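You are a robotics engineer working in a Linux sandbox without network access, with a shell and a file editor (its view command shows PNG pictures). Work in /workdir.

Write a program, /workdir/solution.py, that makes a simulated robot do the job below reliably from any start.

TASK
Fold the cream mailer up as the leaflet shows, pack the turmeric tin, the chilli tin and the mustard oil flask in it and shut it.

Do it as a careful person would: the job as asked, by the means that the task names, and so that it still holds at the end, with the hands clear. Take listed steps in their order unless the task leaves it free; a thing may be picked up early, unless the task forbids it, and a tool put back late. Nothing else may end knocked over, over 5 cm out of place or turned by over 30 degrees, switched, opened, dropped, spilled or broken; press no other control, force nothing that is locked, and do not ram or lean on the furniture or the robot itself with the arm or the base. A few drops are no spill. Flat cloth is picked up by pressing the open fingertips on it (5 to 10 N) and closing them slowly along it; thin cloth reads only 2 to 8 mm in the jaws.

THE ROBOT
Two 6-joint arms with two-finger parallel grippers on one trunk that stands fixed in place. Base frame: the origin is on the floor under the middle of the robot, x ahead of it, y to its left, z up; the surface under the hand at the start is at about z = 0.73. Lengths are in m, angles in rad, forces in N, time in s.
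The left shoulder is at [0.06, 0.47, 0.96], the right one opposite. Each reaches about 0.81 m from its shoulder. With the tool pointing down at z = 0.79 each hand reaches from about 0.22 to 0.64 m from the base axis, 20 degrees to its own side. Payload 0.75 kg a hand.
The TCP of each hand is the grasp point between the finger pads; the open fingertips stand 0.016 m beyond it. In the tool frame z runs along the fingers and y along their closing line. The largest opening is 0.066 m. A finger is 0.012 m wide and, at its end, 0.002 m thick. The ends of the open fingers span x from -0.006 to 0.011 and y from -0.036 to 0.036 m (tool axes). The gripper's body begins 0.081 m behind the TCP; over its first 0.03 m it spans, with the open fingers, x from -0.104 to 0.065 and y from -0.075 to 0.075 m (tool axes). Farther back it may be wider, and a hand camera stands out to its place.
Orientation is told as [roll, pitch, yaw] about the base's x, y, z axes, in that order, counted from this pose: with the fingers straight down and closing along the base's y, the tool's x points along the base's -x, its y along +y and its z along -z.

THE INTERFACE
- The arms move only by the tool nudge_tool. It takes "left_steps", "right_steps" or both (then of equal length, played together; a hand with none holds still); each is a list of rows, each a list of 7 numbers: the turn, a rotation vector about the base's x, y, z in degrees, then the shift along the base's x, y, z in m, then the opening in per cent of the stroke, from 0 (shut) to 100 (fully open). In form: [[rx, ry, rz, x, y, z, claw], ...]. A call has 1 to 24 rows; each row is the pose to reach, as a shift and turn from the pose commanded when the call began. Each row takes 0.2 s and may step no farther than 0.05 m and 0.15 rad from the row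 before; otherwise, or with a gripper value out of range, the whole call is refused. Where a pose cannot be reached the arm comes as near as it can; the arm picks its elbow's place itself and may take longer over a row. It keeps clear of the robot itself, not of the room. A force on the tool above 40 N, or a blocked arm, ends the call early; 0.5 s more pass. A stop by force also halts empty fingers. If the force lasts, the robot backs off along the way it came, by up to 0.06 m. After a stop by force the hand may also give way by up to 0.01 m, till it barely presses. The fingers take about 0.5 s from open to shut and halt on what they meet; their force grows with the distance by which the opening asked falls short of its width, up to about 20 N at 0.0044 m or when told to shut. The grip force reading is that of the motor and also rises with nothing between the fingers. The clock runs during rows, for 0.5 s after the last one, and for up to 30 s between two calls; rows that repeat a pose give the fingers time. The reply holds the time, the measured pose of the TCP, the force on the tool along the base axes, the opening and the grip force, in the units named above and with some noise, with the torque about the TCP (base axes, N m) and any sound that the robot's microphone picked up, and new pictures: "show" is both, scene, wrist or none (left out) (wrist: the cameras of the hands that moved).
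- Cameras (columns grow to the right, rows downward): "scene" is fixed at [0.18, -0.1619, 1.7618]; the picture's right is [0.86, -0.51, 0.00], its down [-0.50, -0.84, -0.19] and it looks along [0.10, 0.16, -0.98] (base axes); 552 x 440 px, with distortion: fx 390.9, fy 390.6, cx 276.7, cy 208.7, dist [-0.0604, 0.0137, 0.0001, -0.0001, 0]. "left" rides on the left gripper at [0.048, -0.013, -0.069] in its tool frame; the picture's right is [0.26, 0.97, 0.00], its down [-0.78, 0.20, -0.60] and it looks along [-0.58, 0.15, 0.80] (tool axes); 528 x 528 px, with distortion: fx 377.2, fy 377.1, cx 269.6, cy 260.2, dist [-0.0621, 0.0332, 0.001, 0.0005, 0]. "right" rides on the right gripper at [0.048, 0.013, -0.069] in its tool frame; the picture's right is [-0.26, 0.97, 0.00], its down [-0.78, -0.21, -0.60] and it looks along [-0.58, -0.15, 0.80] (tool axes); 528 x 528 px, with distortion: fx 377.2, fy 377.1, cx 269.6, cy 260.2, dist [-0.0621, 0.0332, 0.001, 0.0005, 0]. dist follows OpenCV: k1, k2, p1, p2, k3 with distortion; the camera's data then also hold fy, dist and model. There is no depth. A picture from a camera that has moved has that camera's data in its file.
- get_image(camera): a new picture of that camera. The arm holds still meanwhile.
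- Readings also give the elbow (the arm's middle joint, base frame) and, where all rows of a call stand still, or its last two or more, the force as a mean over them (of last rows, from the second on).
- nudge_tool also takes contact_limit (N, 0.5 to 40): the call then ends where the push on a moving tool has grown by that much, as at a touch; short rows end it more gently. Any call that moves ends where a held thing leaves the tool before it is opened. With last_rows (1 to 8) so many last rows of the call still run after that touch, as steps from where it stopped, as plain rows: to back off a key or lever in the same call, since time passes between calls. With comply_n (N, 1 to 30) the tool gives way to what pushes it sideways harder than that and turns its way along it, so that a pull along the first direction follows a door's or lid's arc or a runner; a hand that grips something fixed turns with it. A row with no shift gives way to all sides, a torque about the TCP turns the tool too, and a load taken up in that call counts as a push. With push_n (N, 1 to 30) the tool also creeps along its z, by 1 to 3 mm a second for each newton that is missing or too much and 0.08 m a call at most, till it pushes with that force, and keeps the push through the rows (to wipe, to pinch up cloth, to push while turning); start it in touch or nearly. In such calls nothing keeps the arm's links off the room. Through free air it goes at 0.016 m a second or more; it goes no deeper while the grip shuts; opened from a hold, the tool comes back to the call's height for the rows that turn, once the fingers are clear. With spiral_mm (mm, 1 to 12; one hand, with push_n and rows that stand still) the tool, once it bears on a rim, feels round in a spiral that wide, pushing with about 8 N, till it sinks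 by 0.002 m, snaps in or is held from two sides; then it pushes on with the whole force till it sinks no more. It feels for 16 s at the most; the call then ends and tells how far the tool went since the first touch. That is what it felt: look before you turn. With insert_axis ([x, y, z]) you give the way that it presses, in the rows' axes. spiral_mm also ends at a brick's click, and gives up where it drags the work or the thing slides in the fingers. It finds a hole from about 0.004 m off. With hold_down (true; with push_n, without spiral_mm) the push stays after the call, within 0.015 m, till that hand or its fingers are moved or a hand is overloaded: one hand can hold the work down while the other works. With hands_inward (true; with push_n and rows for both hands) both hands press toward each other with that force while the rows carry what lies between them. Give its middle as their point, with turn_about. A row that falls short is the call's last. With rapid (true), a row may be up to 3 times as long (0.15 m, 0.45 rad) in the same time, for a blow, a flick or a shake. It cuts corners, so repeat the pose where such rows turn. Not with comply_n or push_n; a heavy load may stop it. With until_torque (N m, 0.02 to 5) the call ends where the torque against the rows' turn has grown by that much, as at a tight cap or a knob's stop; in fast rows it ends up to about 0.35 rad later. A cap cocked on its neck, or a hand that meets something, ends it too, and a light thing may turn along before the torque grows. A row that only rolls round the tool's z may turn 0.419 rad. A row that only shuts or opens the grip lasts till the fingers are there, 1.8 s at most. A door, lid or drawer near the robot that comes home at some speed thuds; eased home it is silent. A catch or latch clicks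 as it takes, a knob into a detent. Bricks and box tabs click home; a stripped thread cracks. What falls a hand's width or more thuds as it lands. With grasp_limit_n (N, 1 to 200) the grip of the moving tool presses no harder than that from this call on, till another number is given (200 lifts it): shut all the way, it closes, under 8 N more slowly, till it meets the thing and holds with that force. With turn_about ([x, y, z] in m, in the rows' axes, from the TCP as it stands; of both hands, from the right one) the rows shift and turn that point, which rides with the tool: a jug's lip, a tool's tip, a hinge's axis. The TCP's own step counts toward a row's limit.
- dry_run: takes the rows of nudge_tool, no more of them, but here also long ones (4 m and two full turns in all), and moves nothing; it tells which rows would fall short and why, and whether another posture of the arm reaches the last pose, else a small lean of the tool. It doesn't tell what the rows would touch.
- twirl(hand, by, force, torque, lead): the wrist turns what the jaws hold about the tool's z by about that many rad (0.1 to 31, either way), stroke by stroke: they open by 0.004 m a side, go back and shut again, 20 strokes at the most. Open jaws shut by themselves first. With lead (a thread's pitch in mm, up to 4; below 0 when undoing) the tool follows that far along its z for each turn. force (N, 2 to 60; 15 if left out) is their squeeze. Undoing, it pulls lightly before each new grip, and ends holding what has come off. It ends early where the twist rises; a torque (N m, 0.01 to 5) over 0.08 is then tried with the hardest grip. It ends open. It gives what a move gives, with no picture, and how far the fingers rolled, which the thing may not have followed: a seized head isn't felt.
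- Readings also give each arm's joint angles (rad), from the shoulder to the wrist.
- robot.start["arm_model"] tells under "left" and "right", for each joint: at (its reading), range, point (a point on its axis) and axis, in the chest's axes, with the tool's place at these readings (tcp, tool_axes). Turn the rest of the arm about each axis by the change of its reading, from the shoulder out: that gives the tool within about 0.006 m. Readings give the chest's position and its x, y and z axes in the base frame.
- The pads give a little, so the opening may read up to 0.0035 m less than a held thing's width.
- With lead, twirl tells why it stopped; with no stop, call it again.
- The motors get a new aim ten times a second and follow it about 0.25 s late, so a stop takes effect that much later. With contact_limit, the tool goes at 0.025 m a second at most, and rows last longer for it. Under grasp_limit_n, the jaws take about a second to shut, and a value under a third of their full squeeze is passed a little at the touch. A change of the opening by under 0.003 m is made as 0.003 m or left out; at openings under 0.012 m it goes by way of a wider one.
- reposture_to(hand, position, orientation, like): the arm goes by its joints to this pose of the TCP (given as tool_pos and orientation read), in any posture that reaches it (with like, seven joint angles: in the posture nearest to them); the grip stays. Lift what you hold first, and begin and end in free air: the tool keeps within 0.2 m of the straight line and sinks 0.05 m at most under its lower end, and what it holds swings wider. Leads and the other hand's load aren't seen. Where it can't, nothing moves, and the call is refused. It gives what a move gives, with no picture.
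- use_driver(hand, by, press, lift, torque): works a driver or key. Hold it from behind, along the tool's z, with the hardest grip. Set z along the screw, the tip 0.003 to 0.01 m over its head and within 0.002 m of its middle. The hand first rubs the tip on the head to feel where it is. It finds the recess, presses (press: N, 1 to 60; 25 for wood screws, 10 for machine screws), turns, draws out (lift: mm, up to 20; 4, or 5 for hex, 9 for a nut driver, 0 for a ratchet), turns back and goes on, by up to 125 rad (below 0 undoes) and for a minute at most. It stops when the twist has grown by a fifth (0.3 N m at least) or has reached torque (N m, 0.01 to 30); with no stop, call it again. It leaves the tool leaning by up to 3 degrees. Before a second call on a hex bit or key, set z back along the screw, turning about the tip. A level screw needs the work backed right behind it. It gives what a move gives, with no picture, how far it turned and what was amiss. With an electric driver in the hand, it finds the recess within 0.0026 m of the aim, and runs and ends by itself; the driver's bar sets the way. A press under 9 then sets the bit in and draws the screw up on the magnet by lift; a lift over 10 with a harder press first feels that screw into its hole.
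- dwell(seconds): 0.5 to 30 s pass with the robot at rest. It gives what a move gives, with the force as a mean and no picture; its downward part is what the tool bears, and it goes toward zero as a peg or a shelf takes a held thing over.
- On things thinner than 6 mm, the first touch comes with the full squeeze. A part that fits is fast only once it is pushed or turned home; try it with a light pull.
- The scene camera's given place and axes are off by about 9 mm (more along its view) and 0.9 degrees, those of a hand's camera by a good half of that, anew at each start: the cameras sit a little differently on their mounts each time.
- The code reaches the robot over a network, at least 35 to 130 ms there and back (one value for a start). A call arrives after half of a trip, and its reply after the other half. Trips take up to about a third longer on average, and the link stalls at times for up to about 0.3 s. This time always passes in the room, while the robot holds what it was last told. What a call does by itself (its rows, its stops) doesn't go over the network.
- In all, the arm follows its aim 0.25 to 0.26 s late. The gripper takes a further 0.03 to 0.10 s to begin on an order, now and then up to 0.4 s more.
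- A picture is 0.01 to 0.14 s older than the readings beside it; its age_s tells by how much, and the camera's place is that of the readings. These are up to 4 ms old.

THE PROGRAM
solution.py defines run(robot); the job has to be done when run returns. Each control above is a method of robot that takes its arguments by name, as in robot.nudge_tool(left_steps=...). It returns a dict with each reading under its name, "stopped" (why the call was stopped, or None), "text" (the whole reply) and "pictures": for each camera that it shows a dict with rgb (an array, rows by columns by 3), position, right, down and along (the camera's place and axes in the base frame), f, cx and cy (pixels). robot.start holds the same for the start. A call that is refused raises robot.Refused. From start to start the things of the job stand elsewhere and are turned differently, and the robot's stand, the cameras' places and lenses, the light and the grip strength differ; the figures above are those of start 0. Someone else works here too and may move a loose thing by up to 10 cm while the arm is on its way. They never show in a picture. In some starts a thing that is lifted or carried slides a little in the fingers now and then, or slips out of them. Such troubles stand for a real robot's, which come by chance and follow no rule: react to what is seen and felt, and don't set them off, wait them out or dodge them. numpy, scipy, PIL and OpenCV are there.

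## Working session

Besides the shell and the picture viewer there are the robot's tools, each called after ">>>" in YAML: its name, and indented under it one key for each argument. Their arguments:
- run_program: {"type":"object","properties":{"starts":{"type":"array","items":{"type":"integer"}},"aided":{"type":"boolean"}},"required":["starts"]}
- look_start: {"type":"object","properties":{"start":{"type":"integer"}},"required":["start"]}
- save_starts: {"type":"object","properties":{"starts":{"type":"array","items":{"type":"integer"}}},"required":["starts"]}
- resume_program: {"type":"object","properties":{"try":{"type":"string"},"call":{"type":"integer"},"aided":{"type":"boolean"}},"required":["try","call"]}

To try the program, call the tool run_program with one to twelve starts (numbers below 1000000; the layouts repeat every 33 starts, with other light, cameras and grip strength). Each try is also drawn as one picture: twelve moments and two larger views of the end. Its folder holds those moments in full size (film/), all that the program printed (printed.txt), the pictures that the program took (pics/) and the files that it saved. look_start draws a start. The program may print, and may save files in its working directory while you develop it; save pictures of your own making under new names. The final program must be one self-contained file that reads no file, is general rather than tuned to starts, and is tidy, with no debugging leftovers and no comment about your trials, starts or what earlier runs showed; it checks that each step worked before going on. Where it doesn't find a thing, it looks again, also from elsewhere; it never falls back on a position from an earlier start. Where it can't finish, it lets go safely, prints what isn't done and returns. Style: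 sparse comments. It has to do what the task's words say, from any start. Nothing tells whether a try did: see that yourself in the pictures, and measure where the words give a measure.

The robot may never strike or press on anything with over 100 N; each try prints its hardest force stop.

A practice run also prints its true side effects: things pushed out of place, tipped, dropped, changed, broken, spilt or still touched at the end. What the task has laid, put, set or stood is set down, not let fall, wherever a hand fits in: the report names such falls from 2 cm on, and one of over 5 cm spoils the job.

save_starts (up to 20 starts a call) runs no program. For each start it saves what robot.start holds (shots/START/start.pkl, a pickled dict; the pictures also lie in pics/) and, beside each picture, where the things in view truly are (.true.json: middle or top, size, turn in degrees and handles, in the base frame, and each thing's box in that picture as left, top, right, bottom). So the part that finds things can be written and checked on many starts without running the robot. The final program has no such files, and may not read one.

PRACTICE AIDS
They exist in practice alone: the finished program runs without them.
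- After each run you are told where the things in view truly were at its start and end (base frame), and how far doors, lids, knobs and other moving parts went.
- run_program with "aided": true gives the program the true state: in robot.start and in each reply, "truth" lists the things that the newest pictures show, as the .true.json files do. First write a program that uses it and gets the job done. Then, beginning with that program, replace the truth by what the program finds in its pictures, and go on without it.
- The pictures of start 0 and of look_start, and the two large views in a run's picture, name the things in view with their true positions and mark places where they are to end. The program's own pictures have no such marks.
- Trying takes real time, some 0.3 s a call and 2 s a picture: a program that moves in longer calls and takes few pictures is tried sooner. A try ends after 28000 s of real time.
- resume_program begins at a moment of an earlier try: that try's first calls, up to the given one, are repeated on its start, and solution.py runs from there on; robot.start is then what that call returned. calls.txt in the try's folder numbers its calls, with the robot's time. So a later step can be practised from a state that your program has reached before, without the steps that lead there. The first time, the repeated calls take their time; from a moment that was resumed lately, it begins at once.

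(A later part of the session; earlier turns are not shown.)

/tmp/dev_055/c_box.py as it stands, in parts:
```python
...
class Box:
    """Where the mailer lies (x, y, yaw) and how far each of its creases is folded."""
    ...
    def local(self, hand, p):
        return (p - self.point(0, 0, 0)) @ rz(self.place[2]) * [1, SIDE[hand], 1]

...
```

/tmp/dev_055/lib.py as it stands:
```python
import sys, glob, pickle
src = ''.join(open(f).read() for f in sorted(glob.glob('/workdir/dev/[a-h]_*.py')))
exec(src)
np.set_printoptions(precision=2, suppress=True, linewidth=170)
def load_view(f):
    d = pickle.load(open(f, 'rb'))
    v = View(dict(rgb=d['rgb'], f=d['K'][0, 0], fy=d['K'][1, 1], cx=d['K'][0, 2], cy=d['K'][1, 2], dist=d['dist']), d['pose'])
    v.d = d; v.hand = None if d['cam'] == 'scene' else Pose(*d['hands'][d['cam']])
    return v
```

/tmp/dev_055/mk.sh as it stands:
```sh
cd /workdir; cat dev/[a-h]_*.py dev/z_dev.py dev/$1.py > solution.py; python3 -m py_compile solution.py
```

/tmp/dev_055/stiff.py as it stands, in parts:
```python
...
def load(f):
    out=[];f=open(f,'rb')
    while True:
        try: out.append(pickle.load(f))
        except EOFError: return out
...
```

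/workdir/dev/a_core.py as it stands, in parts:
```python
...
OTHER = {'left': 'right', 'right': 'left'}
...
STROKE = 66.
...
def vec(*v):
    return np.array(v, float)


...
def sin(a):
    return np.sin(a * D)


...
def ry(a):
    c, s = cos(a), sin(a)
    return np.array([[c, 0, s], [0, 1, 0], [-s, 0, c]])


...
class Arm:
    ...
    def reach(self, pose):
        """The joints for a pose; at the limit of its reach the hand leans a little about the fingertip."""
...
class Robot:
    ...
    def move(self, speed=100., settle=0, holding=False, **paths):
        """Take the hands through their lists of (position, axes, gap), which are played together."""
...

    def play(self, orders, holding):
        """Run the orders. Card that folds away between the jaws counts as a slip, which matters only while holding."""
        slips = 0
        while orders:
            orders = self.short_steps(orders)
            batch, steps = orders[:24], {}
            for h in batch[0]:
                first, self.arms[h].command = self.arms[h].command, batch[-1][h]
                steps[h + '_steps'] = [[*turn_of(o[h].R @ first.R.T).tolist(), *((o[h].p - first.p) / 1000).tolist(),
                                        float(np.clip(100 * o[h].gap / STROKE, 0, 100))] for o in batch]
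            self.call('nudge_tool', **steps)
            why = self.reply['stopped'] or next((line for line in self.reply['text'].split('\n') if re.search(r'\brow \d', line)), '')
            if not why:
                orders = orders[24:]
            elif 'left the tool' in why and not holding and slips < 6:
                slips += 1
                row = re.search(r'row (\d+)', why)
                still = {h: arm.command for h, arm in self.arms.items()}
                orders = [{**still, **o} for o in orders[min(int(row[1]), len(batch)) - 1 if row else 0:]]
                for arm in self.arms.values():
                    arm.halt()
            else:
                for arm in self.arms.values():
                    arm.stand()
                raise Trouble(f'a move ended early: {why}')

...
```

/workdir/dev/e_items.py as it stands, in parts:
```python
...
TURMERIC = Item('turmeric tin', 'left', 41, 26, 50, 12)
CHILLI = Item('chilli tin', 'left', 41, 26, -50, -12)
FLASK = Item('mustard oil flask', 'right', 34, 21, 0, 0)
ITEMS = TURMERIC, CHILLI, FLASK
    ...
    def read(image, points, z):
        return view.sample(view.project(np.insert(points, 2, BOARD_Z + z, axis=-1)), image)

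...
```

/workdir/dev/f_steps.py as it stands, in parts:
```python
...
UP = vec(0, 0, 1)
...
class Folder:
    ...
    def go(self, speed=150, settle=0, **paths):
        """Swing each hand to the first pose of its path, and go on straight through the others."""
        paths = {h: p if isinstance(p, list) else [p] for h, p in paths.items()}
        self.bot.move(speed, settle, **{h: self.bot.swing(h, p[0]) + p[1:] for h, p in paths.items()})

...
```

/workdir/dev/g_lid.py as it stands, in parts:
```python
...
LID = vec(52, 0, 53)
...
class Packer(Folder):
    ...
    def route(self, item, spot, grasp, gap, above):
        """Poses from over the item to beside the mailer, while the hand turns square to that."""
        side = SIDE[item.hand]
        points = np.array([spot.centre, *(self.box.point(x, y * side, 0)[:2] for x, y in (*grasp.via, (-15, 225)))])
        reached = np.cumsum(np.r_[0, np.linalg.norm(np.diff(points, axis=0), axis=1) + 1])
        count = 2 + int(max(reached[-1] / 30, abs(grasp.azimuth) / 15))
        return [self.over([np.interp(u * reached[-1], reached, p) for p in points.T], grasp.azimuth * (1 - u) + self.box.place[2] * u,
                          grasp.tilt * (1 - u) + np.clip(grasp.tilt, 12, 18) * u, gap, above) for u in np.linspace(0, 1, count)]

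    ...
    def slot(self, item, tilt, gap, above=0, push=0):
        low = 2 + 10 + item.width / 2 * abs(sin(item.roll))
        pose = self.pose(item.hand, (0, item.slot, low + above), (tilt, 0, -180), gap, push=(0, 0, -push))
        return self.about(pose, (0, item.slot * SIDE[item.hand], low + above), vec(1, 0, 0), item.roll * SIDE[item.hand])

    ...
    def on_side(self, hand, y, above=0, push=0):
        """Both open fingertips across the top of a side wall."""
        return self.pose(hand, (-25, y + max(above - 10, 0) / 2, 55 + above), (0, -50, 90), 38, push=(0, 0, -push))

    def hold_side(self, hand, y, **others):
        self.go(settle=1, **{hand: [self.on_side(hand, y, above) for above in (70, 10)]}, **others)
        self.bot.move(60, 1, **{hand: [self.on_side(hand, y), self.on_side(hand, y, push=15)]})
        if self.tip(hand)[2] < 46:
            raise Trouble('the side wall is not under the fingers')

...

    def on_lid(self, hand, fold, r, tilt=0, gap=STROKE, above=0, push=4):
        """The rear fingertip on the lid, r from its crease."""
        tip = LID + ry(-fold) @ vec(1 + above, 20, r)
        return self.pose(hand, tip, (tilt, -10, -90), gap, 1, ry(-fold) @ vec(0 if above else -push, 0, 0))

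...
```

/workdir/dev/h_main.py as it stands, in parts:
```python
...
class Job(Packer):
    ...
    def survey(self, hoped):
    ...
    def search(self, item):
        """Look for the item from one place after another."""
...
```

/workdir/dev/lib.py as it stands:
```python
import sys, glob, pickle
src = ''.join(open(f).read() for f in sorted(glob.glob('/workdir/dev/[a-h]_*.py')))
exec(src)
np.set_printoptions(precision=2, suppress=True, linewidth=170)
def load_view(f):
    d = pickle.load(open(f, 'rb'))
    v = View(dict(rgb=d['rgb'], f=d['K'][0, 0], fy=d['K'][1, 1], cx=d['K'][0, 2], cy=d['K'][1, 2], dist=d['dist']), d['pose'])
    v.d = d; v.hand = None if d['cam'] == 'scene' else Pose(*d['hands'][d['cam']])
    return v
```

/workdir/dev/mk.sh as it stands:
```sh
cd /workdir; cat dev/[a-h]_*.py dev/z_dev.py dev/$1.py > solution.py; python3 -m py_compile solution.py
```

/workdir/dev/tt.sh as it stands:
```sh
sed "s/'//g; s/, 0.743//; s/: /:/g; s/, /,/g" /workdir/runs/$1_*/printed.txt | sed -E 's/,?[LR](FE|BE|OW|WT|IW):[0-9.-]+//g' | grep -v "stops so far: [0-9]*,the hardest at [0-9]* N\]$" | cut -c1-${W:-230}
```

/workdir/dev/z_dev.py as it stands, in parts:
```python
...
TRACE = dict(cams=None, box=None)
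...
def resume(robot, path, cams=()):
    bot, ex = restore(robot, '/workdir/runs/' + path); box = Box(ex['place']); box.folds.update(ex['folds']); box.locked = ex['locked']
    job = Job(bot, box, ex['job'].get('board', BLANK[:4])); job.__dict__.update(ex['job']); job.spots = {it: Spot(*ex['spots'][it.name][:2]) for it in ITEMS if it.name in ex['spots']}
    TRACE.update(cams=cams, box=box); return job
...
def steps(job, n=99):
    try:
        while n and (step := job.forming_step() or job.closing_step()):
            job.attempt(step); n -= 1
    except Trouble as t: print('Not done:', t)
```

```bash
cd /workdir; cat > /tmp/it2.py <<'EOF'
exec(open('/workdir/dev/lib.py').read())
for r in ('057_start43','057_start61','057_start47','057_start38'):
    print(r); last=None
    for f in sorted(glob.glob(f'/workdir/runs/{r}/views/*_scene.pkl')):
        T=pickle.load(open(f,'rb'))['truth']
        if int(f.split('/')[-1][:3])<230 or 'cream mailer' not in T: continue
        t=T['cream mailer']; b=Box((1000*t['centre'][0],1000*t['centre'][1],(t['yaw']+180)%180-90))
        print(' ',f.split('/')[-1][:3],*[(it.name[0],b.local('left',1000*vec(*T[it.name]['centre'])).round().tolist(),T[it.name]['yaw']) for it in ITEMS if it.name in T])
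EOF
python3 /tmp/it2.py
```

```text
057_start43
  234 ('t', [-39.0, 285.0, 13.0], 110.0) ('c', [104.0, 272.0, 13.0], -152.0) ('m', [94.0, -286.0, 10.0], -20.0)
  252 ('t', [-2.0, 51.0, 15.0], 62.0) ('c', [104.0, 272.0, 13.0], -152.0) ('m', [94.0, -286.0, 10.0], -20.0)
  270 ('t', [-2.0, 51.0, 15.0], 62.0) ('c', [-2.0, -45.0, 15.0], -153.0) ('m', [94.0, -286.0, 10.0], -20.0)
  288 ('t', [-2.0, 51.0, 15.0], 62.0) ('c', [-1.0, -61.0, 15.0], -151.0) ('m', [-2.0, 0.0, 12.0], 2.0)
  299 ('t', [-2.0, 51.0, 15.0], 62.0) ('c', [-1.0, -62.0, 15.0], -151.0) ('m', [-2.0, -1.0, 12.0], 2.0)
  303 ('t', [-2.0, 51.0, 15.0], 62.0) ('c', [-1.0, -62.0, 15.0], -151.0) ('m', [-2.0, -1.0, 12.0], 2.0)
  312 ('t', [-1.0, 52.0, 15.0], 63.0) ('c', [5.0, -61.0, 15.0], -152.0) ('m', [1.0, 0.0, 12.0], 3.0)
  325 ('t', [2.0, 51.0, 15.0], 62.0) ('c', [4.0, -61.0, 15.0], -153.0) ('m', [8.0, -2.0, 12.0], -2.0)
  338 ('t', [6.0, 51.0, 15.0], 66.0) ('c', [10.0, -60.0, 15.0], -154.0) ('m', [11.0, -1.0, 12.0], -1.0)
  356 ('t', [8.0, 52.0, 15.0], 73.0) ('c', [11.0, -61.0, 15.0], -147.0) ('m', [13.0, -2.0, 12.0], 6.0)
  360 ('t', [8.0, 52.0, 15.0], 73.0) ('c', [11.0, -61.0, 15.0], -147.0) ('m', [13.0, -2.0, 12.0], 6.0)
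  369 ('t', [0.0, 49.0, 15.0], 81.0) ('c', [-1.0, -65.0, 15.0], -138.0) ('m', [3.0, -5.0, 12.0], 14.0)
  373 ('t', [0.0, 49.0, 15.0], 81.0) ('c', [-1.0, -65.0, 15.0], -138.0) ('m', [3.0, -5.0, 12.0], 14.0)
  382 ('t', [-0.0, 48.0, 15.0], 87.0) ('c', [-5.0, -63.0, 15.0], -131.0) ('m', [-1.0, -6.0, 12.0], 20.0)
  386 ('t', [-0.0, 48.0, 15.0], 87.0) ('c', [-5.0, -63.0, 15.0], -131.0) ('m', [-1.0, -6.0, 12.0], 20.0)
  395 ('t', [-2.0, 47.0, 15.0], 97.0) ('c', [-8.0, -64.0, 15.0], -121.0) ('m', [-3.0, -9.0, 12.0], 29.0)
  399 ('t', [-2.0, 47.0, 15.0], 97.0) ('c', [-8.0, -64.0, 15.0], -121.0) ('m', [-3.0, -9.0, 12.0], 29.0)
  408 ('t', [-3.0, 47.0, 15.0], 99.0) ('c', [-11.0, -63.0, 15.0], -117.0) ('m', [-4.0, -8.0, 12.0], 32.0)
057_start61
  239 ('t', [-2.0, 51.0, 15.0], 135.0) ('c', [128.0, 204.0, 13.0], -154.0) ('m', [22.0, -350.0, 10.0], -20.0)
  257 ('t', [-2.0, 51.0, 15.0], 135.0) ('c', [-3.0, -49.0, 15.0], -150.0) ('m', [22.0, -350.0, 10.0], -20.0)
  275 ('t', [-2.0, 51.0, 15.0], 135.0) ('c', [-2.0, -57.0, 15.0], -148.0) ('m', [-3.0, -2.0, 12.0], 0.0)
  286 ('t', [-1.0, 52.0, 15.0], 136.0) ('c', [-2.0, -57.0, 15.0], -147.0) ('m', [-3.0, -1.0, 12.0], 1.0)
  299 ('t', [4.0, 51.0, 15.0], 136.0) ('c', [-1.0, -57.0, 15.0], -146.0) ('m', [11.0, -4.0, 12.0], -2.0)
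  312 ('t', [5.0, 50.0, 15.0], 136.0) ('c', [4.0, -58.0, 15.0], -147.0) ('m', [14.0, -4.0, 12.0], -2.0)
057_start47
  231 ('t', [73.0, 209.0, 13.0], 101.0) ('c', [227.0, 59.0, 13.0], -20.0) ('m', [88.0, -369.0, 10.0], 90.0)
  248 ('t', [-1.0, 50.0, 15.0], 125.0) ('c', [227.0, 59.0, 13.0], -20.0) ('m', [88.0, -369.0, 10.0], 90.0)
  269 ('t', [-1.0, 50.0, 15.0], 125.0) ('c', [0.0, -49.0, 15.0], 5.0) ('m', [88.0, -369.0, 10.0], 90.0)
  284 ('t', [-1.0, 50.0, 15.0], 125.0) ('c', [0.0, -49.0, 15.0], 5.0) ('m', [105.0, -281.0, 10.0], 90.0)
  287 ('t', [-1.0, 50.0, 15.0], 125.0) ('c', [0.0, -49.0, 15.0], 5.0) ('m', [105.0, -281.0, 10.0], 90.0)
  305 ('t', [-1.0, 50.0, 15.0], 125.0) ('c', [0.0, -56.0, 15.0], 6.0) ('m', [-1.0, -1.0, 12.0], -180.0)
  316 ('t', [-1.0, 50.0, 15.0], 126.0) ('c', [0.0, -56.0, 15.0], 7.0) ('m', [-1.0, -1.0, 12.0], -178.0)
  329 ('t', [1.0, 50.0, 15.0], 125.0) ('c', [4.0, -55.0, 15.0], 6.0) ('m', [1.0, -1.0, 12.0], -178.0)
  342 ('t', [5.0, 51.0, 15.0], 127.0) ('c', [8.0, -54.0, 15.0], 5.0) ('m', [6.0, -0.0, 12.0], -177.0)
  358
  374
  390
  406
  422
057_start38
  235 ('t', [-1.0, 51.0, 15.0], 156.0) ('c', [139.0, 77.0, 13.0], 13.0) ('m', [88.0, -483.0, 10.0], 145.0)
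  255 ('t', [-1.0, 51.0, 15.0], 156.0) ('c', [4.0, -47.0, 15.0], -51.0) ('m', [88.0, -483.0, 10.0], 145.0)
  274 ('t', [-1.0, 51.0, 15.0], 156.0) ('c', [5.0, -58.0, 15.0], -51.0) ('m', [-1.0, 0.0, 12.0], -179.0)
  285 ('t', [-1.0, 52.0, 15.0], 157.0) ('c', [5.0, -57.0, 15.0], -50.0) ('m', [-1.0, 1.0, 12.0], -178.0)
  298 ('t', [2.0, 51.0, 15.0], 153.0) ('c', [7.0, -58.0, 15.0], -50.0) ('m', [2.0, -0.0, 12.0], -180.0)
  311 ('t', [4.0, 51.0, 15.0], 156.0) ('c', [11.0, -58.0, 15.0], -50.0) ('m', [5.0, -0.0, 12.0], -180.0)
```

```bash
cd /workdir; python3 - <<'EOF'
s=open('dev/g_lid.py').read()
s=s.replace("(-25, y + max(above - 10, 0) / 2, 55 + above)","(-23, y + max(above - 10, 0) / 2, 55 + above)")
s=s.replace('''        low = 2 + 10 + item.width / 2 * abs(sin(item.roll))
        pose = self.pose(item.hand, (0, item.slot, low + above), (tilt, 0, -180), gap, push=(0, 0, -push))''','''        low = 2 + 10 + item.width / 2 * abs(sin(item.roll))
        pose = self.pose(item.hand, (1.6 * (tilt - 12), item.slot, low + above), (tilt, 0, -180), gap, push=(0, 0, -push))''')
s=s.replace("np.clip(grasp.tilt, 12, 18)","np.clip(grasp.tilt, 12, 16)")
open('dev/g_lid.py','w').write(s)
s=open('dev/e_items.py').read()
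s=s.replace("41, 26, -50, -12)","41, 26, -53, -14)")
open('dev/e_items.py','w').write(s)
s=open('dev/a_core.py').read()
old=s[s.index("            why = self.reply['stopped'] or next("):s.index("            elif 'left the tool' in why")]
new='''            why = self.reply['stopped'] or ''
            for metres, rad in re.findall(r'short by ([\\d.]+) m and ([\\d.]+) rad', self.reply['text']):
                why = why or 'out of reach' * (float(metres) > .007 or float(rad) > .04)
                for h in batch[0]:
                    self.arms[h].anchored = False
            if not why:
                orders = orders[24:]
'''
s=s.replace(old,new)
open('dev/a_core.py','w').write(s)
EOF
grep -h "NOTE" runs/*/printed.txt | sed -E 's/NOTE [0-9]+//; s/[0-9]+(\.[0-9]+)?/N/g' | sort | uniq -c | sort -rn | cut -c1-420 | head -30; sh dev/mk.sh e12
```

```text
     32    nudge_tool ['stops so far: N, the hardest at N N']
     18    nudge_tool ['heard: click']
      7    nudge_tool ['stopped in row N (right hand): the held thing left the tool; the commanded pose is now the measured one']
      6    nudge_tool ["right hand out of reach, approached as far as the arm can: row N (row N: the arm would meet the robot's body; short by N m and N rad)"]
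      4    nudge_tool ['stops so far: N, the hardest at N N', 'stopped in row N (right hand): the force on the tool passed its limit at N N (the readings are from after the stop); the commanded pose is now the measured one']
      4    nudge_tool ['stops so far: N, the hardest at N N', 'stopped in row N (left hand): the force on the tool passed its limit at N N (the readings are from after the stop); the commanded pose is now the measured one']
      2    reposture_to ['stops so far: N, the hardest at N N']
      2    nudge_tool ["left hand out of reach, approached as far as the arm can: row N (row N: the arm would meet the robot's body; short by N m and N rad)"]
      1    nudge_tool ['stopped in row N (left hand): the held thing left the tool; the commanded pose is now the measured one']
      1    nudge_tool ["right hand out of reach, approached as far as the arm can: row N (row N: the arm would meet the robot's body; short by N m and N rad)", 'stops so far: N, the hardest at N N']
```

```bash
cd /workdir; python3 - <<'EOF'
s=open('dev/a_core.py').read()
old=s[s.index("            why = self.reply['stopped'] or ''"):s.index("            if not why:")]
new='''            why = self.reply['stopped'] or self.shortfall(batch[0])
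'''
s=s.replace(old,new)
s=s.replace('''    def play(self, orders, holding):''','''    def shortfall(self, hands):
        """What the robot says of rows that it could not reach. A near miss is let pass."""
        text = self.reply['text']
        misses = np.array(re.findall(r'short by ([\\d.]+) m and ([\\d.]+) rad', text), float)
        if misses.size and (misses < [.007, .04]).all():
            for h in hands:
                self.arms[h].anchored = False
            return ''
        return next((line for line in text.split('\\n') if re.search(r'\\brow \\d', line)), '')

    def play(self, orders, holding):''')
open('dev/a_core.py','w').write(s)
EOF
sh dev/mk.sh e12
```

```text
(no output)
```

>>> resume_program:
  try: "057_start47"
  call: 342
  aided: true

```text
start 47: the program ran to its end; ended at 857 s after 74 calls; force stops 0; side effects: none; picture: runs/059_start47/film.png
truly, at the start (base frame, m): cream mailer middle [0.398, -0.12, 0.743], turned -90.0 degrees; turmeric tin middle [0.417, 0.192, 0.755], turned 101.0 degrees; cream mailer inside top [0.402, -0.12, 0.744], turned -90.0 degrees; chilli tin middle [0.571, 0.042, 0.755], turned -20.0 degrees; mustard oil flask middle [0.432, -0.386, 0.752], turned 90.0 degrees; cream mailer right back ear middle [0.473, -0.23, 0.743], turned to 0.0 degrees (shut 90.0, open 0.0); cream mailer right outer wall middle [0.398, -0.237, 0.743], turned to 0.0 degrees (shut 90.0, open 0.0); cream mailer right wall top middle [0.398, -0.265, 0.743], turned to -0.0 degrees (shut 90.0, open 0.0); cream mailer right inner wall middle [0.398, -0.293, 0.743], turned to -0.0 degrees (shut 90.0, open 0.0); cream mailer right lid wing middle [0.552, -0.222, 0.743], turned to 0.0 degrees (shut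 90.0, open 0.0); cream mailer right front ear middle [0.323, -0.23, 0.743], turned to -0.0 degrees (shut 90.0, open 0.0); cream mailer left inner wall middle [0.398, 0.053, 0.743], turned to -0.0 degrees (shut 90.0, open 0.0); cream mailer back wall middle [0.475, -0.12, 0.743], turned to -0.0 degrees (shut 90.0, open 0.0); cream mailer left wall top middle [0.398, 0.025, 0.743], turned to -0.0 degrees (shut 90.0, open 0.0); blue styling board middle [0.463, -0.12, 0.736], turned -90.0 degrees; cream mailer left front ear middle [0.323, -0.01, 0.743], turned to -0.0 degrees (shut 90.0, open 0.0)
truly, at the end (base frame, m): cream mailer middle [0.337, -0.02, 0.743], turned -85.0 degrees; cream mailer left wall top middle [0.329, 0.069, 0.795], turned to 87.7 degrees (shut 90.0, open 0.0); cream mailer right wall top middle [0.344, -0.108, 0.795], turned to 86.5 degrees (shut 90.0, open 0.0); cream mailer left outer wall middle [0.329, 0.071, 0.769], turned to 89.5 degrees (shut 90.0, open 0.0); cream mailer left lid wing middle [0.329, 0.061, 0.774], turned to 93.0 degrees (shut 90.0, open 0.0); cream mailer left inner wall middle [0.329, 0.066, 0.77], turned to 91.5 degrees (shut 90.0, open 0.0); cream mailer right outer wall middle [0.344, -0.11, 0.769], turned to 89.5 degrees (shut 90.0, open 0.0); cream mailer right lid wing middle [0.342, -0.101, 0.774], turned to 93.7 degrees (shut 90.0, open 0.0); cream mailer right inner wall middle [0.344, -0.105, 0.77], turned to 92.7 degrees (shut 90.0, open 0.0); cream mailer lid middle [0.336, -0.02, 0.793], turned to 90.9 degrees (shut 90.0, open 0.0); cream mailer back wall middle [0.387, -0.016, 0.769], turned to 91.4 degrees (shut 90.0, open 0.0); blue styling board middle [0.464, -0.12, 0.736], turned -90.0 degrees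; cream mailer tuck flap middle [0.287, -0.024, 0.768], turned to 88.6 degrees (shut 90.0, open 0.0); cream mailer front wall middle [0.285, -0.024, 0.769], turned to 89.0 degrees (shut 90.0, open 0.0); red towel middle [0.621, 0.378, 0.755], its own corners [[0.714, 0.306, 0.731], [0.607, 0.398, 0.731], [0.571, 0.312, 0.731], [0.702, 0.422, 0.731]], 21% lying open
truly, parts that move: cream mailer right back ear turns from 90 (shut) to 0 (open) degrees: 0 at the start, 0 to 89.4 on the way, 89.4 at the end; cream mailer right outer wall turns from 90 (shut) to 0 (open) degrees: 0 at the start, 0 to 90.5 on the way, 89.5 at the end; cream mailer right wall top turns from 90 (shut) to 0 (open) degrees: -0 at the start, -0 to 86.5 on the way, 86.5 at the end; cream mailer right inner wall turns from 90 (shut) to 0 (open) degrees: -0 at the start, -0 to 92.7 on the way, 92.7 at the end; cream mailer right lid wing turns from 90 (shut) to 0 (open) degrees: 0 at the start, 0 to 93.8 on the way, 93.7 at the end; cream mailer right front ear turns from 90 (shut) to 0 (open) degrees: -0 at the start, -0 to 90.1 on the way, 89.4 at the end; cream mailer left inner wall turns from 90 (shut) to 0 (open) degrees: -0 at the start, -0 to 91.5 on the way, 91.5 at the end; cream mailer back wall turns from 90 (shut) to 0 (open) degrees: -0 at the start, -0 to 91.5 on the way, 91.4 at the end
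: 89.4, 'LIW': 91.5, 'LLW': 93.0, 'LOW': 89.5, 'LWT': 87.7, 'L': 54.8, 'RLW': 93.7, 'RWT': 86.5, 'TF': 128.0}
fine t837 L [-15,19,82] g34 F[-1,-2,4] R [-24,118,125] g38 F[2,0,-2]  [388] box [0.338, -0.021, 0.743] -86.0 0 {'BW': 91.2, 'FW': 89.9, 'LFE': 89.4, 'LIW': 91.5, 'LLW': 93.0, 'LOW': 89.5, 'LWT': 87.7, 'L': 61.7, 'RLW': 93.7, 'RWT': 86.5, 'TF': 127.8}
fine t839 L [-18,19,76] g34 F[-1,-1,4] R [-24,118,125] g38 F[1,1,-2]  [391] box [0.338, -0.021, 0.743] -86.0 0 {'BW': 91.3, 'FW': 89.9, 'LFE': 89.4, 'LIW': 91.5, 'LLW': 93.0, 'LOW': 89.5, 'LWT': 87.7, 'L': 68.6, 'RLW': 93.7, 'RWT': 86.5, 'TF': 126.0}
fine t841 L [-19,19,70] g35 F[-4,6,6] R [-24,118,125] g38 F[2,2,-2]  [394] box [0.339, -0.021, 0.743] -86.0 0 {'BW': 91.0, 'FW': 89.9, 'LFE': 89.4, 'LIW': 91.5, 'LLW': 93.0, 'LOW': 89.5, 'LWT': 87.7, 'L': 74.1, 'RLW': 93.7, 'RWT': 86.5, 'TF': 124.3}
fine t843 L [-16,22,64] g66 F[-2,5,2] R [-24,118,125] g38 F[2,1,-2]  [397] box [0.337, -0.02, 0.743] -85.0 0 {'BW': 91.5, 'FW': 89.9, 'LFE': 89.4, 'LIW': 91.5, 'LLW': 93.0, 'LOW': 89.5, 'LWT': 87.7, 'L': 79.7, 'RLW': 93.7, 'RWT': 86.5, 'TF': 98.5}
fine t844 L [-16,22,53] g66 F[-1,2,12] R [-24,118,126] g38 F[1,0,-2]  [400] box [0.337, -0.02, 0.743] -85.0 0 {'BW': 91.5, 'FW': 89.0, 'LBE': 89.5, 'LFE': 89.4, 'LIW': 91.5, 'LLW': 93.0, 'LOW': 89.5, 'LWT': 87.7, 'L': 90.9, 'RWT': 86.5, 'TF': 88.6}
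fine t846 L [-17,21,53] g66 F[0,-1,17] R [-24,118,126] g38 F[0,1,-2]  [403] box [0.337, -0.02, 0.743] -85.0 0 {'BW': 91.4, 'FW': 89.0, 'LBE': 89.5, 'LFE': 89.4, 'LIW': 91.5, 'LLW': 93.0, 'LOW': 89.5, 'LWT': 87.7, 'L': 91.0, 'RWT': 86.5, 'TF': 88.6}
fine t847 L [-17,22,53] g66 F[2,-3,3] R [-24,118,126] g38 F[1,0,-2]  [406] box [0.337, -0.02, 0.743] -85.0 0 {'BW': 91.4, 'FW': 89.0, 'LBE': 89.5, 'LFE': 89.4, 'LIW': 91.5, 'LLW': 93.0, 'LOW': 89.5, 'LWT': 87.7, 'L': 90.9, 'RWT': 86.5, 'TF': 88.6}
fine t849 L [-17,20,143] g66 F[0,0,-3] R [-24,118,126] g38 F[1,1,-2]  [409] box [0.337, -0.02, 0.743] -85.0 0 {'FW': 89.0, 'LFE': 89.4, 'LLW': 93.0, 'LWT': 87.7, 'L': 90.9, 'RFE': 89.4, 'RIW': 92.7, 'RLW': 93.7, 'ROW': 89.5, 'RWT': 86.5, 'TF': 88.6}
fine t856 L [1,171,196] g66 F[4,-2,-3] R [-1,170,198] g66 F[3,0,-2]  [413] box [0.337, -0.02, 0.743] -85.0 0 {'LBE': 89.5, 'LFE': 89.4, 'LIW': 91.5, 'LLW': 93.0, 'LOW': 89.5, 'LWT': 87.7, 'L': 90.9, 'RFE': 89.4, 'RIW': 92.7, 'RLW': 93.7, 'ROW': 89.5, 'RWT': 86.5}
SEEN[416] t856 332,-22,5.2 (337,-20,5,tilt0) L92/91 TF79/89 LLW91/93 RLW91/94 RWT90/86 t:20,45/11,53 c:16,-61/14,-53 m:17,-4/12,2
```

```bash
cd /workdir; sh dev/tt.sh 059
```

```text
fine t816 L [59,21,131] g64 F[0,0,2] R [-22,87,66] g38 F[-2,-2,2]  [346] box [0.348,-0.023] -89.0 0 {BW:89.2,FW:89.9,LLW:93.1,L:-0.7,RLW:93.8,TF:75.9}
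fine t818 L [59,21,130] g64 F[0,0,2] R [-22,85,58] g38 F[-2,-1,5]  [349] box [0.348,-0.023] -89.0 0 {BW:89.2,FW:89.9,LLW:93.1,L:-0.7,RLW:93.8,TF:75.9}
fine t819 L [59,21,129] g64 F[1,-1,2] R [-23,86,58] g38 F[3,1,22]  [352] box [0.348,-0.023] -89.0 0 {BW:89.3,FW:89.9,LLW:93.1,L:-0.7,RLW:93.8,TF:75.9}
fine t820 L [44,17,124] g64 F[4,-6,-1] R [-23,86,58] g37 F[2,0,22]  [355] box [0.348,-0.023] -89.0 0 {BW:91.1,FW:89.9,LLW:93.1,L:4.2,RLW:93.8,TF:75.9}
fine t821 L [32,19,123] g64 F[6,-7,0] R [-23,86,58] g37 F[3,1,23]  [358] box [0.348,-0.023] -89.0 0 {BW:91.5,FW:89.9,LLW:93.1,L:13.1,RLW:93.8,TF:75.9}
fine t823 L [20,20,120] g64 F[5,-7,-1] R [-23,86,58] g37 F[2,1,22]  [361] box [0.346,-0.022] -88.0 0 {BW:91.5,FW:89.9,LLW:93.1,L:22.1,RLW:93.8,TF:75.9}
fine t824 L [10,19,113] g64 F[5,-5,0] R [-23,87,57] g37 F[2,1,23]  [364] box [0.346,-0.022] -88.0 0 {BW:91.5,FW:89.9,LLW:93.1,L:31.3,RLW:93.8,TF:75.9}
fine t825 L [-2,19,102] g64 F[5,-7,1] R [-24,87,57] g37 F[3,1,24]  [367] box [0.346,-0.022] -88.0 0 {FW:89.9,LLW:93.1,L:44.3,RLW:93.8,TF:75.8}
fine t826 L [-2,19,102] g64 F[5,-6,0] R [-25,88,64] g38 F[2,0,-2]  [370] box [0.345,-0.022] -88.0 0 {FW:89.9,LLW:93.1,L:44.3,RLW:93.8,TF:75.8}
fine t828 L [-2,19,103] g64 F[3,-5,0] R [-23,117,124] g38 F[3,2,-2]  [373] box [0.345,-0.022] -88.0 0 {FW:89.9,LLW:93.1,L:44.0,RLW:93.8,TF:75.8}
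fine t829 L [-9,20,93] g64 F[2,-1,4] R [-24,118,124] g38 F[2,1,-3]  [376] box [0.345,-0.022] -88.0 0 {FW:89.9,LLW:93.1,L:54.2,RLW:93.8,TF:75.8}
fine t830 L [-10,17,92] g49 F[-4,6,2] R [-24,118,124] g38 F[2,1,-1]  [379] box [0.34,-0.022] -86.0 0 {BW:91.4,FW:89.9,LLW:93.0,L:52.8,RLW:93.8,TF:83.5}
fine t833 L [-12,19,87] g41 F[2,-6,0] R [-24,118,124] g38 F[2,2,-2]  [382] box [0.341,-0.021] -86.0 0 {BW:91.5,FW:89.9,LLW:93.0,L:56.8,RLW:93.8,TF:106.8}
fine t836 L [-12,19,89] g34 F[1,-3,1] R [-24,118,125] g38 F[2,2,-2]  [385] box [0.338,-0.021] -86.0 0 {BW:91.2,FW:89.9,LLW:93.0,L:54.8,RLW:93.7,TF:128.0}
fine t837 L [-15,19,82] g34 F[-1,-2,4] R [-24,118,125] g38 F[2,0,-2]  [388] box [0.338,-0.021] -86.0 0 {BW:91.2,FW:89.9,LLW:93.0,L:61.7,RLW:93.7,TF:127.8}
fine t839 L [-18,19,76] g34 F[-1,-1,4] R [-24,118,125] g38 F[1,1,-2]  [391] box [0.338,-0.021] -86.0 0 {BW:91.3,FW:89.9,LLW:93.0,L:68.6,RLW:93.7,TF:126.0}
fine t841 L [-19,19,70] g35 F[-4,6,6] R [-24,118,125] g38 F[2,2,-2]  [394] box [0.339,-0.021] -86.0 0 {BW:91.0,FW:89.9,LLW:93.0,L:74.1,RLW:93.7,TF:124.3}
fine t843 L [-16,22,64] g66 F[-2,5,2] R [-24,118,125] g38 F[2,1,-2]  [397] box [0.337,-0.02] -85.0 0 {BW:91.5,FW:89.9,LLW:93.0,L:79.7,RLW:93.7,TF:98.5}
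fine t844 L [-16,22,53] g66 F[-1,2,12] R [-24,118,126] g38 F[1,0,-2]  [400] box [0.337,-0.02] -85.0 0 {BW:91.5,FW:89.0,LLW:93.0,L:90.9,TF:88.6}
fine t846 L [-17,21,53] g66 F[0,-1,17] R [-24,118,126] g38 F[0,1,-2]  [403] box [0.337,-0.02] -85.0 0 {BW:91.4,FW:89.0,LLW:93.0,L:91.0,TF:88.6}
fine t847 L [-17,22,53] g66 F[2,-3,3] R [-24,118,126] g38 F[1,0,-2]  [406] box [0.337,-0.02] -85.0 0 {BW:91.4,FW:89.0,LLW:93.0,L:90.9,TF:88.6}
fine t849 L [-17,20,143] g66 F[0,0,-3] R [-24,118,126] g38 F[1,1,-2]  [409] box [0.337,-0.02] -85.0 0 {FW:89.0,LLW:93.0,L:90.9,RLW:93.7,TF:88.6}
fine t856 L [1,171,196] g66 F[4,-2,-3] R [-1,170,198] g66 F[3,0,-2]  [413] box [0.337,-0.02] -85.0 0 {,LLW:93.0,L:90.9,RLW:93.7}
SEEN[416] t856 332,-22,5.2 (337,-20,5,tilt0) L92/91 TF79/89 LLW91/93 RLW91/94 RWT90/86 t:20,45/11,53 c:16,-61/14,-53 m:17,-4/12,2
```

```bash
cd /workdir; cat > dev/old_shut.py <<'EOF'
def fine_steps():
    mv = Robot.move
    def fine(self, speed=100., settle=0, holding=False, **paths):
        if len(paths) == 1 and isinstance(next(iter(paths.values())), list) and sys._getframe(1).f_code.co_name != 'go':
            (h, ps), = paths.items()
            for p in ps: mv(self, speed, settle, holding, **{h: p})
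        else: mv(self, speed, settle, holding, **paths)
    Robot.move = fine
def old_shut(self, hand):
        def on_side(hand):
            return [self.pose(hand, (-23, 86 + above / 2, 55 + above), (0, -46, 90), 38, push=(0, 0, 0 if above else -15)) for above in (70, 12, 0)]
        def on_lid(hand, fold, r, tilt, gap=STROKE, above=0, push=0):
            tip = LID + ry(-fold) @ vec(1 + above, 20, r)
            return self.pose(hand, tip, (tilt, -10, -90), gap, 1, (0, 0, -push))
        def astride(hand, fold, tuck):
            line = ry(-fold) @ (vec(1, 0, 68) - vec(0, 0, 100) - ry(-tuck) @ vec(1, 0, 28))
            return on_lid(hand, fold, 68, np.arctan2(line[2], line[0]) / D, np.linalg.norm(line))
        bot, other = self.bot, OTHER[hand]
        rest = np.clip(self.box.folds['lid'], 0, 46)
        arc = [(rest, 76)] + [(a, r) for a, r in ((12, 76), (24, 76), (36, 74), (46, 71)) if a > rest]
        start = on_lid(hand, rest, 76, 0, above=7)
        self.go(**{hand: [start._replace(p=start.p + 104 * UP), start], other: on_side(other)})
        bot.move(50, **{hand: [on_lid(hand, a, r, 0) for a, r in arc]})
        bot.move(100, **{other: on_side(other)[::-1]})
        bot.move(50, **{hand: on_lid(hand, 54, 68, 0)})
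        if STOP: 
            bot.move(80, **{hand: on_lid(hand, 54, 68, 0, above=60)}); return
        bot.move(40, 1, **{hand: [astride(hand, *a) for a in ((54, 75), (55, 95), (56, 112))]})
        bot.move(40, 1, **{hand: [astride(hand, *a) for a in ((62, 112), (69, 110))]})
        bot.move(60, **{hand: [on_lid(hand, 71, 68, 14, 50), on_lid(hand, 74, 68, 0)]})
        bot.move(40, 2, **{hand: [on_lid(hand, 82, 68, 0), on_lid(hand, 90, 68, 0, push=5)]})
        bot.move(40, 3, **{hand: on_lid(hand, 90, 68, 0, push=14)})
        bot.move(80, **{hand: [on_lid(hand, 90, 68, 0), on_lid(hand, 90, 68, 0, above=90)]})
STOP = False
EOF
cat dev/old_shut.py > dev/e13.py; cat >> dev/e13.py <<'EOF'
def run(robot):
    job = resume(robot, '057_start47/ck_342.pkl', ())
    old_shut(job, 'left')
    job.survey({'lid': 90, 'tuck': 89})
    TRACE['cams'] = ('scene', 'left'); fine_steps()
    steps(job, 1)
EOF
sh dev/mk.sh e13
```

```text
(no output)
```

>>> resume_program:
  try: "057_start47"
  call: 342
  aided: true

```text
start 47: the program ran to its end; ended at 880 s after 63 calls; force stops 0; side effects: none; picture: runs/060_start47/film.png
truly, at the start (base frame, m): cream mailer middle [0.398, -0.12, 0.743], turned -90.0 degrees; turmeric tin middle [0.417, 0.192, 0.755], turned 101.0 degrees; cream mailer inside top [0.402, -0.12, 0.744], turned -90.0 degrees; chilli tin middle [0.571, 0.042, 0.755], turned -20.0 degrees; mustard oil flask middle [0.432, -0.386, 0.752], turned 90.0 degrees; cream mailer right back ear middle [0.473, -0.23, 0.743], turned to 0.0 degrees (shut 90.0, open 0.0); cream mailer right outer wall middle [0.398, -0.237, 0.743], turned to 0.0 degrees (shut 90.0, open 0.0); cream mailer right wall top middle [0.398, -0.265, 0.743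], turned to -0.0 degrees (shut 90.0, open 0.0); cream mailer right inner wall middle [0.398, -0.293, 0.743], turned to -0.0 degrees (shut 90.0, open 0.0); cream mailer right lid wing middle [0.552, -0.222, 0.743], turned to 0.0 degrees (shut 90.0, open 0.0); cream mailer right front ear middle [0.323, -0.23, 0.743], turned to -0.0 degrees (shut 90.0, open 0.0); cream mailer left inner wall middle [0.398, 0.053, 0.743], turned to -0.0 degrees (shut 90.0, open 0.0); cream mailer back wall middle [0.475, -0.12, 0.743], turned to -0.0 degrees (shut 90.0, open 0.0); cream mailer left wall top middle [0.398, 0.025, 0.743], turned to -0.0 degrees (shut 90.0, open 0.0); blue styling board middle [0.463, -0.12, 0.736], turned -90.0 degrees; cream mailer left front ear middle [0.323, -0.01, 0.743], turned to -0.0 degrees (shut 90.0, open 0.0)
truly, at the end (base frame, m): cream mailer middle [0.342, -0.017, 0.743], turned -87.0 degrees; cream mailer left lid wing middle [0.335, 0.064, 0.809], turned to 93.0 degrees (shut 90.0, open 0.0); cream mailer right lid wing middle [0.343, -0.099, 0.809], turned to 93.7 degrees (shut 90.0, open 0.0); cream mailer left wall top middle [0.338, 0.071, 0.795], turned to 87.7 degrees (shut 90.0, open 0.0); cream mailer right wall top middle [0.346, -0.106, 0.795], turned to 86.4 degrees (shut 90.0, open 0.0); cream mailer left outer wall middle [0.338, 0.073, 0.769], turned to 89.5 degrees (shut 90.0, open 0.0); cream mailer right outer wall middle [0.346, -0.108, 0.769], turned to 89.5 degrees (shut 90.0, open 0.0); cream mailer tuck flap middle [0.29, -0.02, 0.843], turned to 61.3 degrees (shut 90.0, open 0.0); cream mailer lid middle [0.351, -0.017, 0.824], turned to 53.4 degrees (shut 90.0, open 0.0); blue styling board middle [0.464,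 -0.12, 0.736], turned -90.0 degrees; cream mailer front wall middle [0.292, -0.02, 0.769], turned to 90.8 degrees (shut 90.0, open 0.0); cream mailer back wall middle [0.393, -0.015, 0.769], turned to 91.2 degrees (shut 90.0, open 0.0); red towel middle [0.621, 0.378, 0.755], its own corners [[0.714, 0.306, 0.731], [0.607, 0.398, 0.731], [0.571, 0.312, 0.731], [0.702, 0.422, 0.731]], 21% lying open
truly, parts that move: cream mailer right back ear turns from 90 (shut) to 0 (open) degrees: 0 at the start, 0 to 91.2 on the way, 89.5 at the end; cream mailer right outer wall turns from 90 (shut) to 0 (open) degrees: 0 at the start, 0 to 90.5 on the way, 89.5 at the end; cream mailer right wall top turns from 90 (shut) to 0 (open) degrees: -0 at the start, -0 to 86.5 on the way, 86.4 at the end; cream mailer right inner wall turns from 90 (shut) to 0 (open) degrees: -0 at the start, -0 to 92.8 on the way, 92.8 at the end; cream mailer right lid wing turns from 90 (shut) to 0 (open) degrees: 0 at the start, 0 to 93.8 on the way, 93.7 at the end; cream mailer right front ear turns from 90 (shut) to 0 (open) degrees: -0 at the start, -0 to 91.2 on the way, 89.5 at the end; cream mailer left inner wall turns from 90 (shut) to 0 (open) degrees: -0 at the start, -0 to 91.5 on the way, 91.5 at the end; cream mailer back wall turns from 90 (shut) to 0 (open) degrees: -0 at the start, -0 to 91.5 on the way, 91.2 at the end
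3.7, 'ROW': 89.5, 'RWT': 86.4, 'TF': 65.8}
fine t856 L [-11,21,86] g43 F[2,-6,-2] R [2,178,199] g65 F[1,0,-2]  [371] box [0.336, -0.017, 0.743] -86.0 0 {'BW': 91.0, 'FW': 90.6, 'L': 63.8, 'RLW': 93.7, 'ROW': 89.5, 'RWT': 86.4, 'TF': 77.4}
fine t858 L [-13,21,83] g34 F[1,-4,-1] R [2,178,200] g65 F[2,2,-2]  [374] box [0.341, -0.017, 0.743] -87.0 0 {'BW': 90.7, 'FW': 90.6, 'LWT': 87.7, 'L': 67.5, 'RLW': 93.7, 'ROW': 89.5, 'RWT': 86.4, 'TF': 88.1}
fine t860 L [-15,20,80] g33 F[0,-1,2] R [2,178,200] g65 F[1,1,-1]  [377] box [0.342, -0.017, 0.743] -88.0 0 {'BW': 90.7, 'FW': 90.6, 'LWT': 87.7, 'L': 70.9, 'RLW': 93.7, 'ROW': 89.5, 'RWT': 86.4, 'TF': 87.8}
fine t862 L [-17,21,73] g34 F[1,-1,2] R [2,178,200] g65 F[2,0,-1]  [380] box [0.342, -0.017, 0.743] -88.0 0 {'BW': 90.8, 'FW': 90.6, 'LWT': 87.7, 'L': 75.8, 'RLW': 93.7, 'ROW': 89.5, 'RWT': 86.4, 'TF': 81.8}
fine t864 L [-18,22,65] g33 F[-2,2,2] R [2,178,200] g65 F[1,1,-1]  [383] box [0.343, -0.018, 0.743] -88.0 0 {'BW': 91.2, 'FW': 90.6, 'LWT': 87.7, 'L': 81.9, 'RLW': 93.7, 'ROW': 89.5, 'RWT': 86.4, 'TF': 76.0}
fine t866 L [-17,22,64] g66 F[-2,4,1] R [2,178,200] g65 F[1,0,-1]  [386] box [0.343, -0.018, 0.743] -87.0 0 {'BW': 91.5, 'FW': 90.6, 'LWT': 87.7, 'L': 82.4, 'RLW': 93.7, 'ROW': 89.5, 'RWT': 86.4, 'TF': 75.7}
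fine t868 L [-17,22,57] g65 F[-1,2,13] R [3,178,200] g65 F[0,-1,-1]  [389] box [0.343, -0.018, 0.743] -87.0 0 {'BW': 91.5, 'FW': 91.5, 'LWT': 87.7, 'L': 87.2, 'RIW': 92.8, 'RLW': 93.7, 'ROW': 89.5, 'RWT': 86.4, 'TF': 53.2}
fine t869 L [-17,22,56] g66 F[1,1,17] R [3,178,201] g65 F[2,1,0]  [392] box [0.343, -0.018, 0.743] -87.0 0 {'BW': 91.5, 'FW': 91.5, 'LWT': 87.7, 'L': 87.4, 'RIW': 92.8, 'RLW': 93.7, 'ROW': 89.5, 'RWT': 86.4, 'TF': 47.6}
fine t870 L [-17,22,56] g66 F[0,0,7] R [3,178,201] g65 F[1,1,-2]  [395] box [0.343, -0.018, 0.743] -87.0 0 {'BW': 91.5, 'FW': 91.5, 'LWT': 87.7, 'L': 87.4, 'RIW': 92.8, 'RLW': 93.7, 'ROW': 89.5, 'RWT': 86.4, 'TF': 46.7}
fine t872 L [-15,20,141] g66 F[1,-2,-2] R [3,178,201] g65 F[1,1,0]  [398] box [0.342, -0.017, 0.743] -87.0 0 {'BW': 91.2, 'FW': 90.8, 'L': 53.4, 'RIW': 92.8, 'RLW': 93.7, 'ROW': 89.5, 'RWT': 86.4, 'TF': 61.3}
fine t879 L [1,170,195] g66 F[3,-3,-2] R [0,170,198] g65 F[-2,-1,0]  [402] box [0.342, -0.017, 0.743] -87.0 0 {'BW': 91.2, 'FW': 90.8, 'LLW': 93.0, 'LOW': 89.5, 'LWT': 87.7, 'L': 53.4, 'RLW': 93.7, 'ROW': 89.5, 'RWT': 86.4, 'TF': 61.3}
SEEN[405] t879 337,-19,2.8 (342,-17,3,tilt0) L56/53 TF61/61 LLW92/93 RLW93/94 RWT90/86 t:14,43 c:14,-63 m:12,-6
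```

```bash
cd /workdir; sh dev/tt.sh 060 | sed -n '11,$p'
```

```text
rest t841 L [-1,171,195] g66 F[3,-2,-2] R [-2,171,198] g65 F[3,1,-1] [355]
SEEN[358] t841 332,-19,3.9 (337,-17,4,tilt0) L53/50 TF60/61 LLW91/93 RLW92/94 RWT90/86 t:20,43/14,52 c:18,-64/15,-54 m:17,-7/14,2
STEP shut the lid
fine t852 L [1,16,102] g66 F[1,-2,3] R [3,177,199] g65 F[2,0,-2]  [362] box [0.337,-0.017] -86.0 0 {BW:91.2,FW:90.8,LLW:93.0,L:50.0,RLW:93.7,TF:62.9}
fine t853 L [-8,20,90] g66 F[0,-1,2] R [3,177,199] g65 F[1,1,-1]  [365] box [0.337,-0.017] -86.0 0 {BW:91.1,FW:90.8,L:59.5,RLW:93.7,TF:65.8}
fine t854 L [-9,21,91] g49 F[-3,4,1] R [3,178,199] g65 F[1,0,-1]  [368] box [0.336,-0.017] -86.0 0 {BW:91.4,FW:90.7,L:57.3,RLW:93.7,TF:65.8}
fine t856 L [-11,21,86] g43 F[2,-6,-2] R [2,178,199] g65 F[1,0,-2]  [371] box [0.336,-0.017] -86.0 0 {BW:91.0,FW:90.6,L:63.8,RLW:93.7,TF:77.4}
fine t858 L [-13,21,83] g34 F[1,-4,-1] R [2,178,200] g65 F[2,2,-2]  [374] box [0.341,-0.017] -87.0 0 {BW:90.7,FW:90.6,L:67.5,RLW:93.7,TF:88.1}
fine t860 L [-15,20,80] g33 F[0,-1,2] R [2,178,200] g65 F[1,1,-1]  [377] box [0.342,-0.017] -88.0 0 {BW:90.7,FW:90.6,L:70.9,RLW:93.7,TF:87.8}
fine t862 L [-17,21,73] g34 F[1,-1,2] R [2,178,200] g65 F[2,0,-1]  [380] box [0.342,-0.017] -88.0 0 {BW:90.8,FW:90.6,L:75.8,RLW:93.7,TF:81.8}
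fine t864 L [-18,22,65] g33 F[-2,2,2] R [2,178,200] g65 F[1,1,-1]  [383] box [0.343,-0.018] -88.0 0 {BW:91.2,FW:90.6,L:81.9,RLW:93.7,TF:76.0}
fine t866 L [-17,22,64] g66 F[-2,4,1] R [2,178,200] g65 F[1,0,-1]  [386] box [0.343,-0.018] -87.0 0 {BW:91.5,FW:90.6,L:82.4,RLW:93.7,TF:75.7}
fine t868 L [-17,22,57] g65 F[-1,2,13] R [3,178,200] g65 F[0,-1,-1]  [389] box [0.343,-0.018] -87.0 0 {BW:91.5,FW:91.5,L:87.2,RLW:93.7,TF:53.2}
fine t869 L [-17,22,56] g66 F[1,1,17] R [3,178,201] g65 F[2,1,0]  [392] box [0.343,-0.018] -87.0 0 {BW:91.5,FW:91.5,L:87.4,RLW:93.7,TF:47.6}
fine t870 L [-17,22,56] g66 F[0,0,7] R [3,178,201] g65 F[1,1,-2]  [395] box [0.343,-0.018] -87.0 0 {BW:91.5,FW:91.5,L:87.4,RLW:93.7,TF:46.7}
fine t872 L [-15,20,141] g66 F[1,-2,-2] R [3,178,201] g65 F[1,1,0]  [398] box [0.342,-0.017] -87.0 0 {BW:91.2,FW:90.8,L:53.4,RLW:93.7,TF:61.3}
fine t879 L [1,170,195] g66 F[3,-3,-2] R [0,170,198] g65 F[-2,-1,0]  [402] box [0.342,-0.017] -87.0 0 {BW:91.2,FW:90.8,LLW:93.0,L:53.4,RLW:93.7,TF:61.3}
SEEN[405] t879 337,-19,2.8 (342,-17,3,tilt0) L56/53 TF61/61 LLW92/93 RLW93/94 RWT90/86 t:14,43 c:14,-63 m:12,-6
```

```bash
cd /workdir; python3 - <<'EOF'
s=open('dev/g_lid.py').read()
old=s[s.index("    def on_lid(self"):]
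new='''    def on_lid(self, hand, fold, r, tilt=0, gap=STROKE, above=0, press=0):
        """The rear fingertip on the lid, r from its crease, with the push that bends the lid that far."""
        spring = 0 if above else np.clip((fold - self.box.folds['lid']) / 6, 0, 4)
        tip = LID + ry(-fold) @ vec(1 + above, 20, r)
        return self.pose(hand, tip, (tilt, -10, -90), gap, 1, ry(-fold) @ vec(-spring - press, 0, 0))

    def astride(self, hand, fold, tuck, down):
        """One fingertip on the lid and the other so far down the tuck flap, which they hold at its angle."""
        line = ry(-fold) @ (vec(1, 0, 68) - vec(0, 0, 100) - ry(-tuck) @ vec(1, 0, down))
        return self.on_lid(hand, fold, 68, np.arctan2(line[2], line[0]) / D, np.linalg.norm(line))

    def shut(self, hand):
        """Lower the lid, and keep the tuck flap bent in until its edge is well behind the front wall."""
        bot, other = self.bot, OTHER[hand]
        rest = np.clip(self.box.folds['lid'], 0, 50)
        arc = [(a, np.interp(a, (24, 50), (76, 68))) for a in np.linspace(rest, max(rest, 42), 5)]
        start = self.on_lid(hand, *arc[0], above=7)
        approach = {hand: [start._replace(p=start.p + 104 * UP), start]}
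        if rest < 38:
            self.hold_side(other, 87, **approach)
            bot.move(50, **{hand: [self.on_lid(hand, *a) for a in arc]})
            bot.move(100, **{other: [self.on_side(other, 87, above) for above in (12, 70)]})
        else:
            self.go(**approach)
        bot.move(50, **{hand: self.on_lid(hand, 51, 68)})
        bot.move(40, 1, **{hand: [self.astride(hand, 51, tuck, 30) for tuck in (75, 98, 122)]})
        bot.move(40, 1, **{hand: [self.astride(hand, *a) for a in ((63, 122, 30), (70, 118, 25), (77, 112, 16))]})
        bot.move(60, **{hand: self.on_lid(hand, 80, 68)})
        bot.move(40, 3, **{hand: [self.on_lid(hand, 90, 68, press=press) for press in (1, 10)]})
        bot.move(80, **{hand: [self.on_lid(hand, 90, 68, above=above) for above in (1, 90)]})
'''
s=s.replace(old,new)
open('dev/g_lid.py','w').write(s)
EOF
sh dev/mk.sh e13
```

```text
(no output)
```

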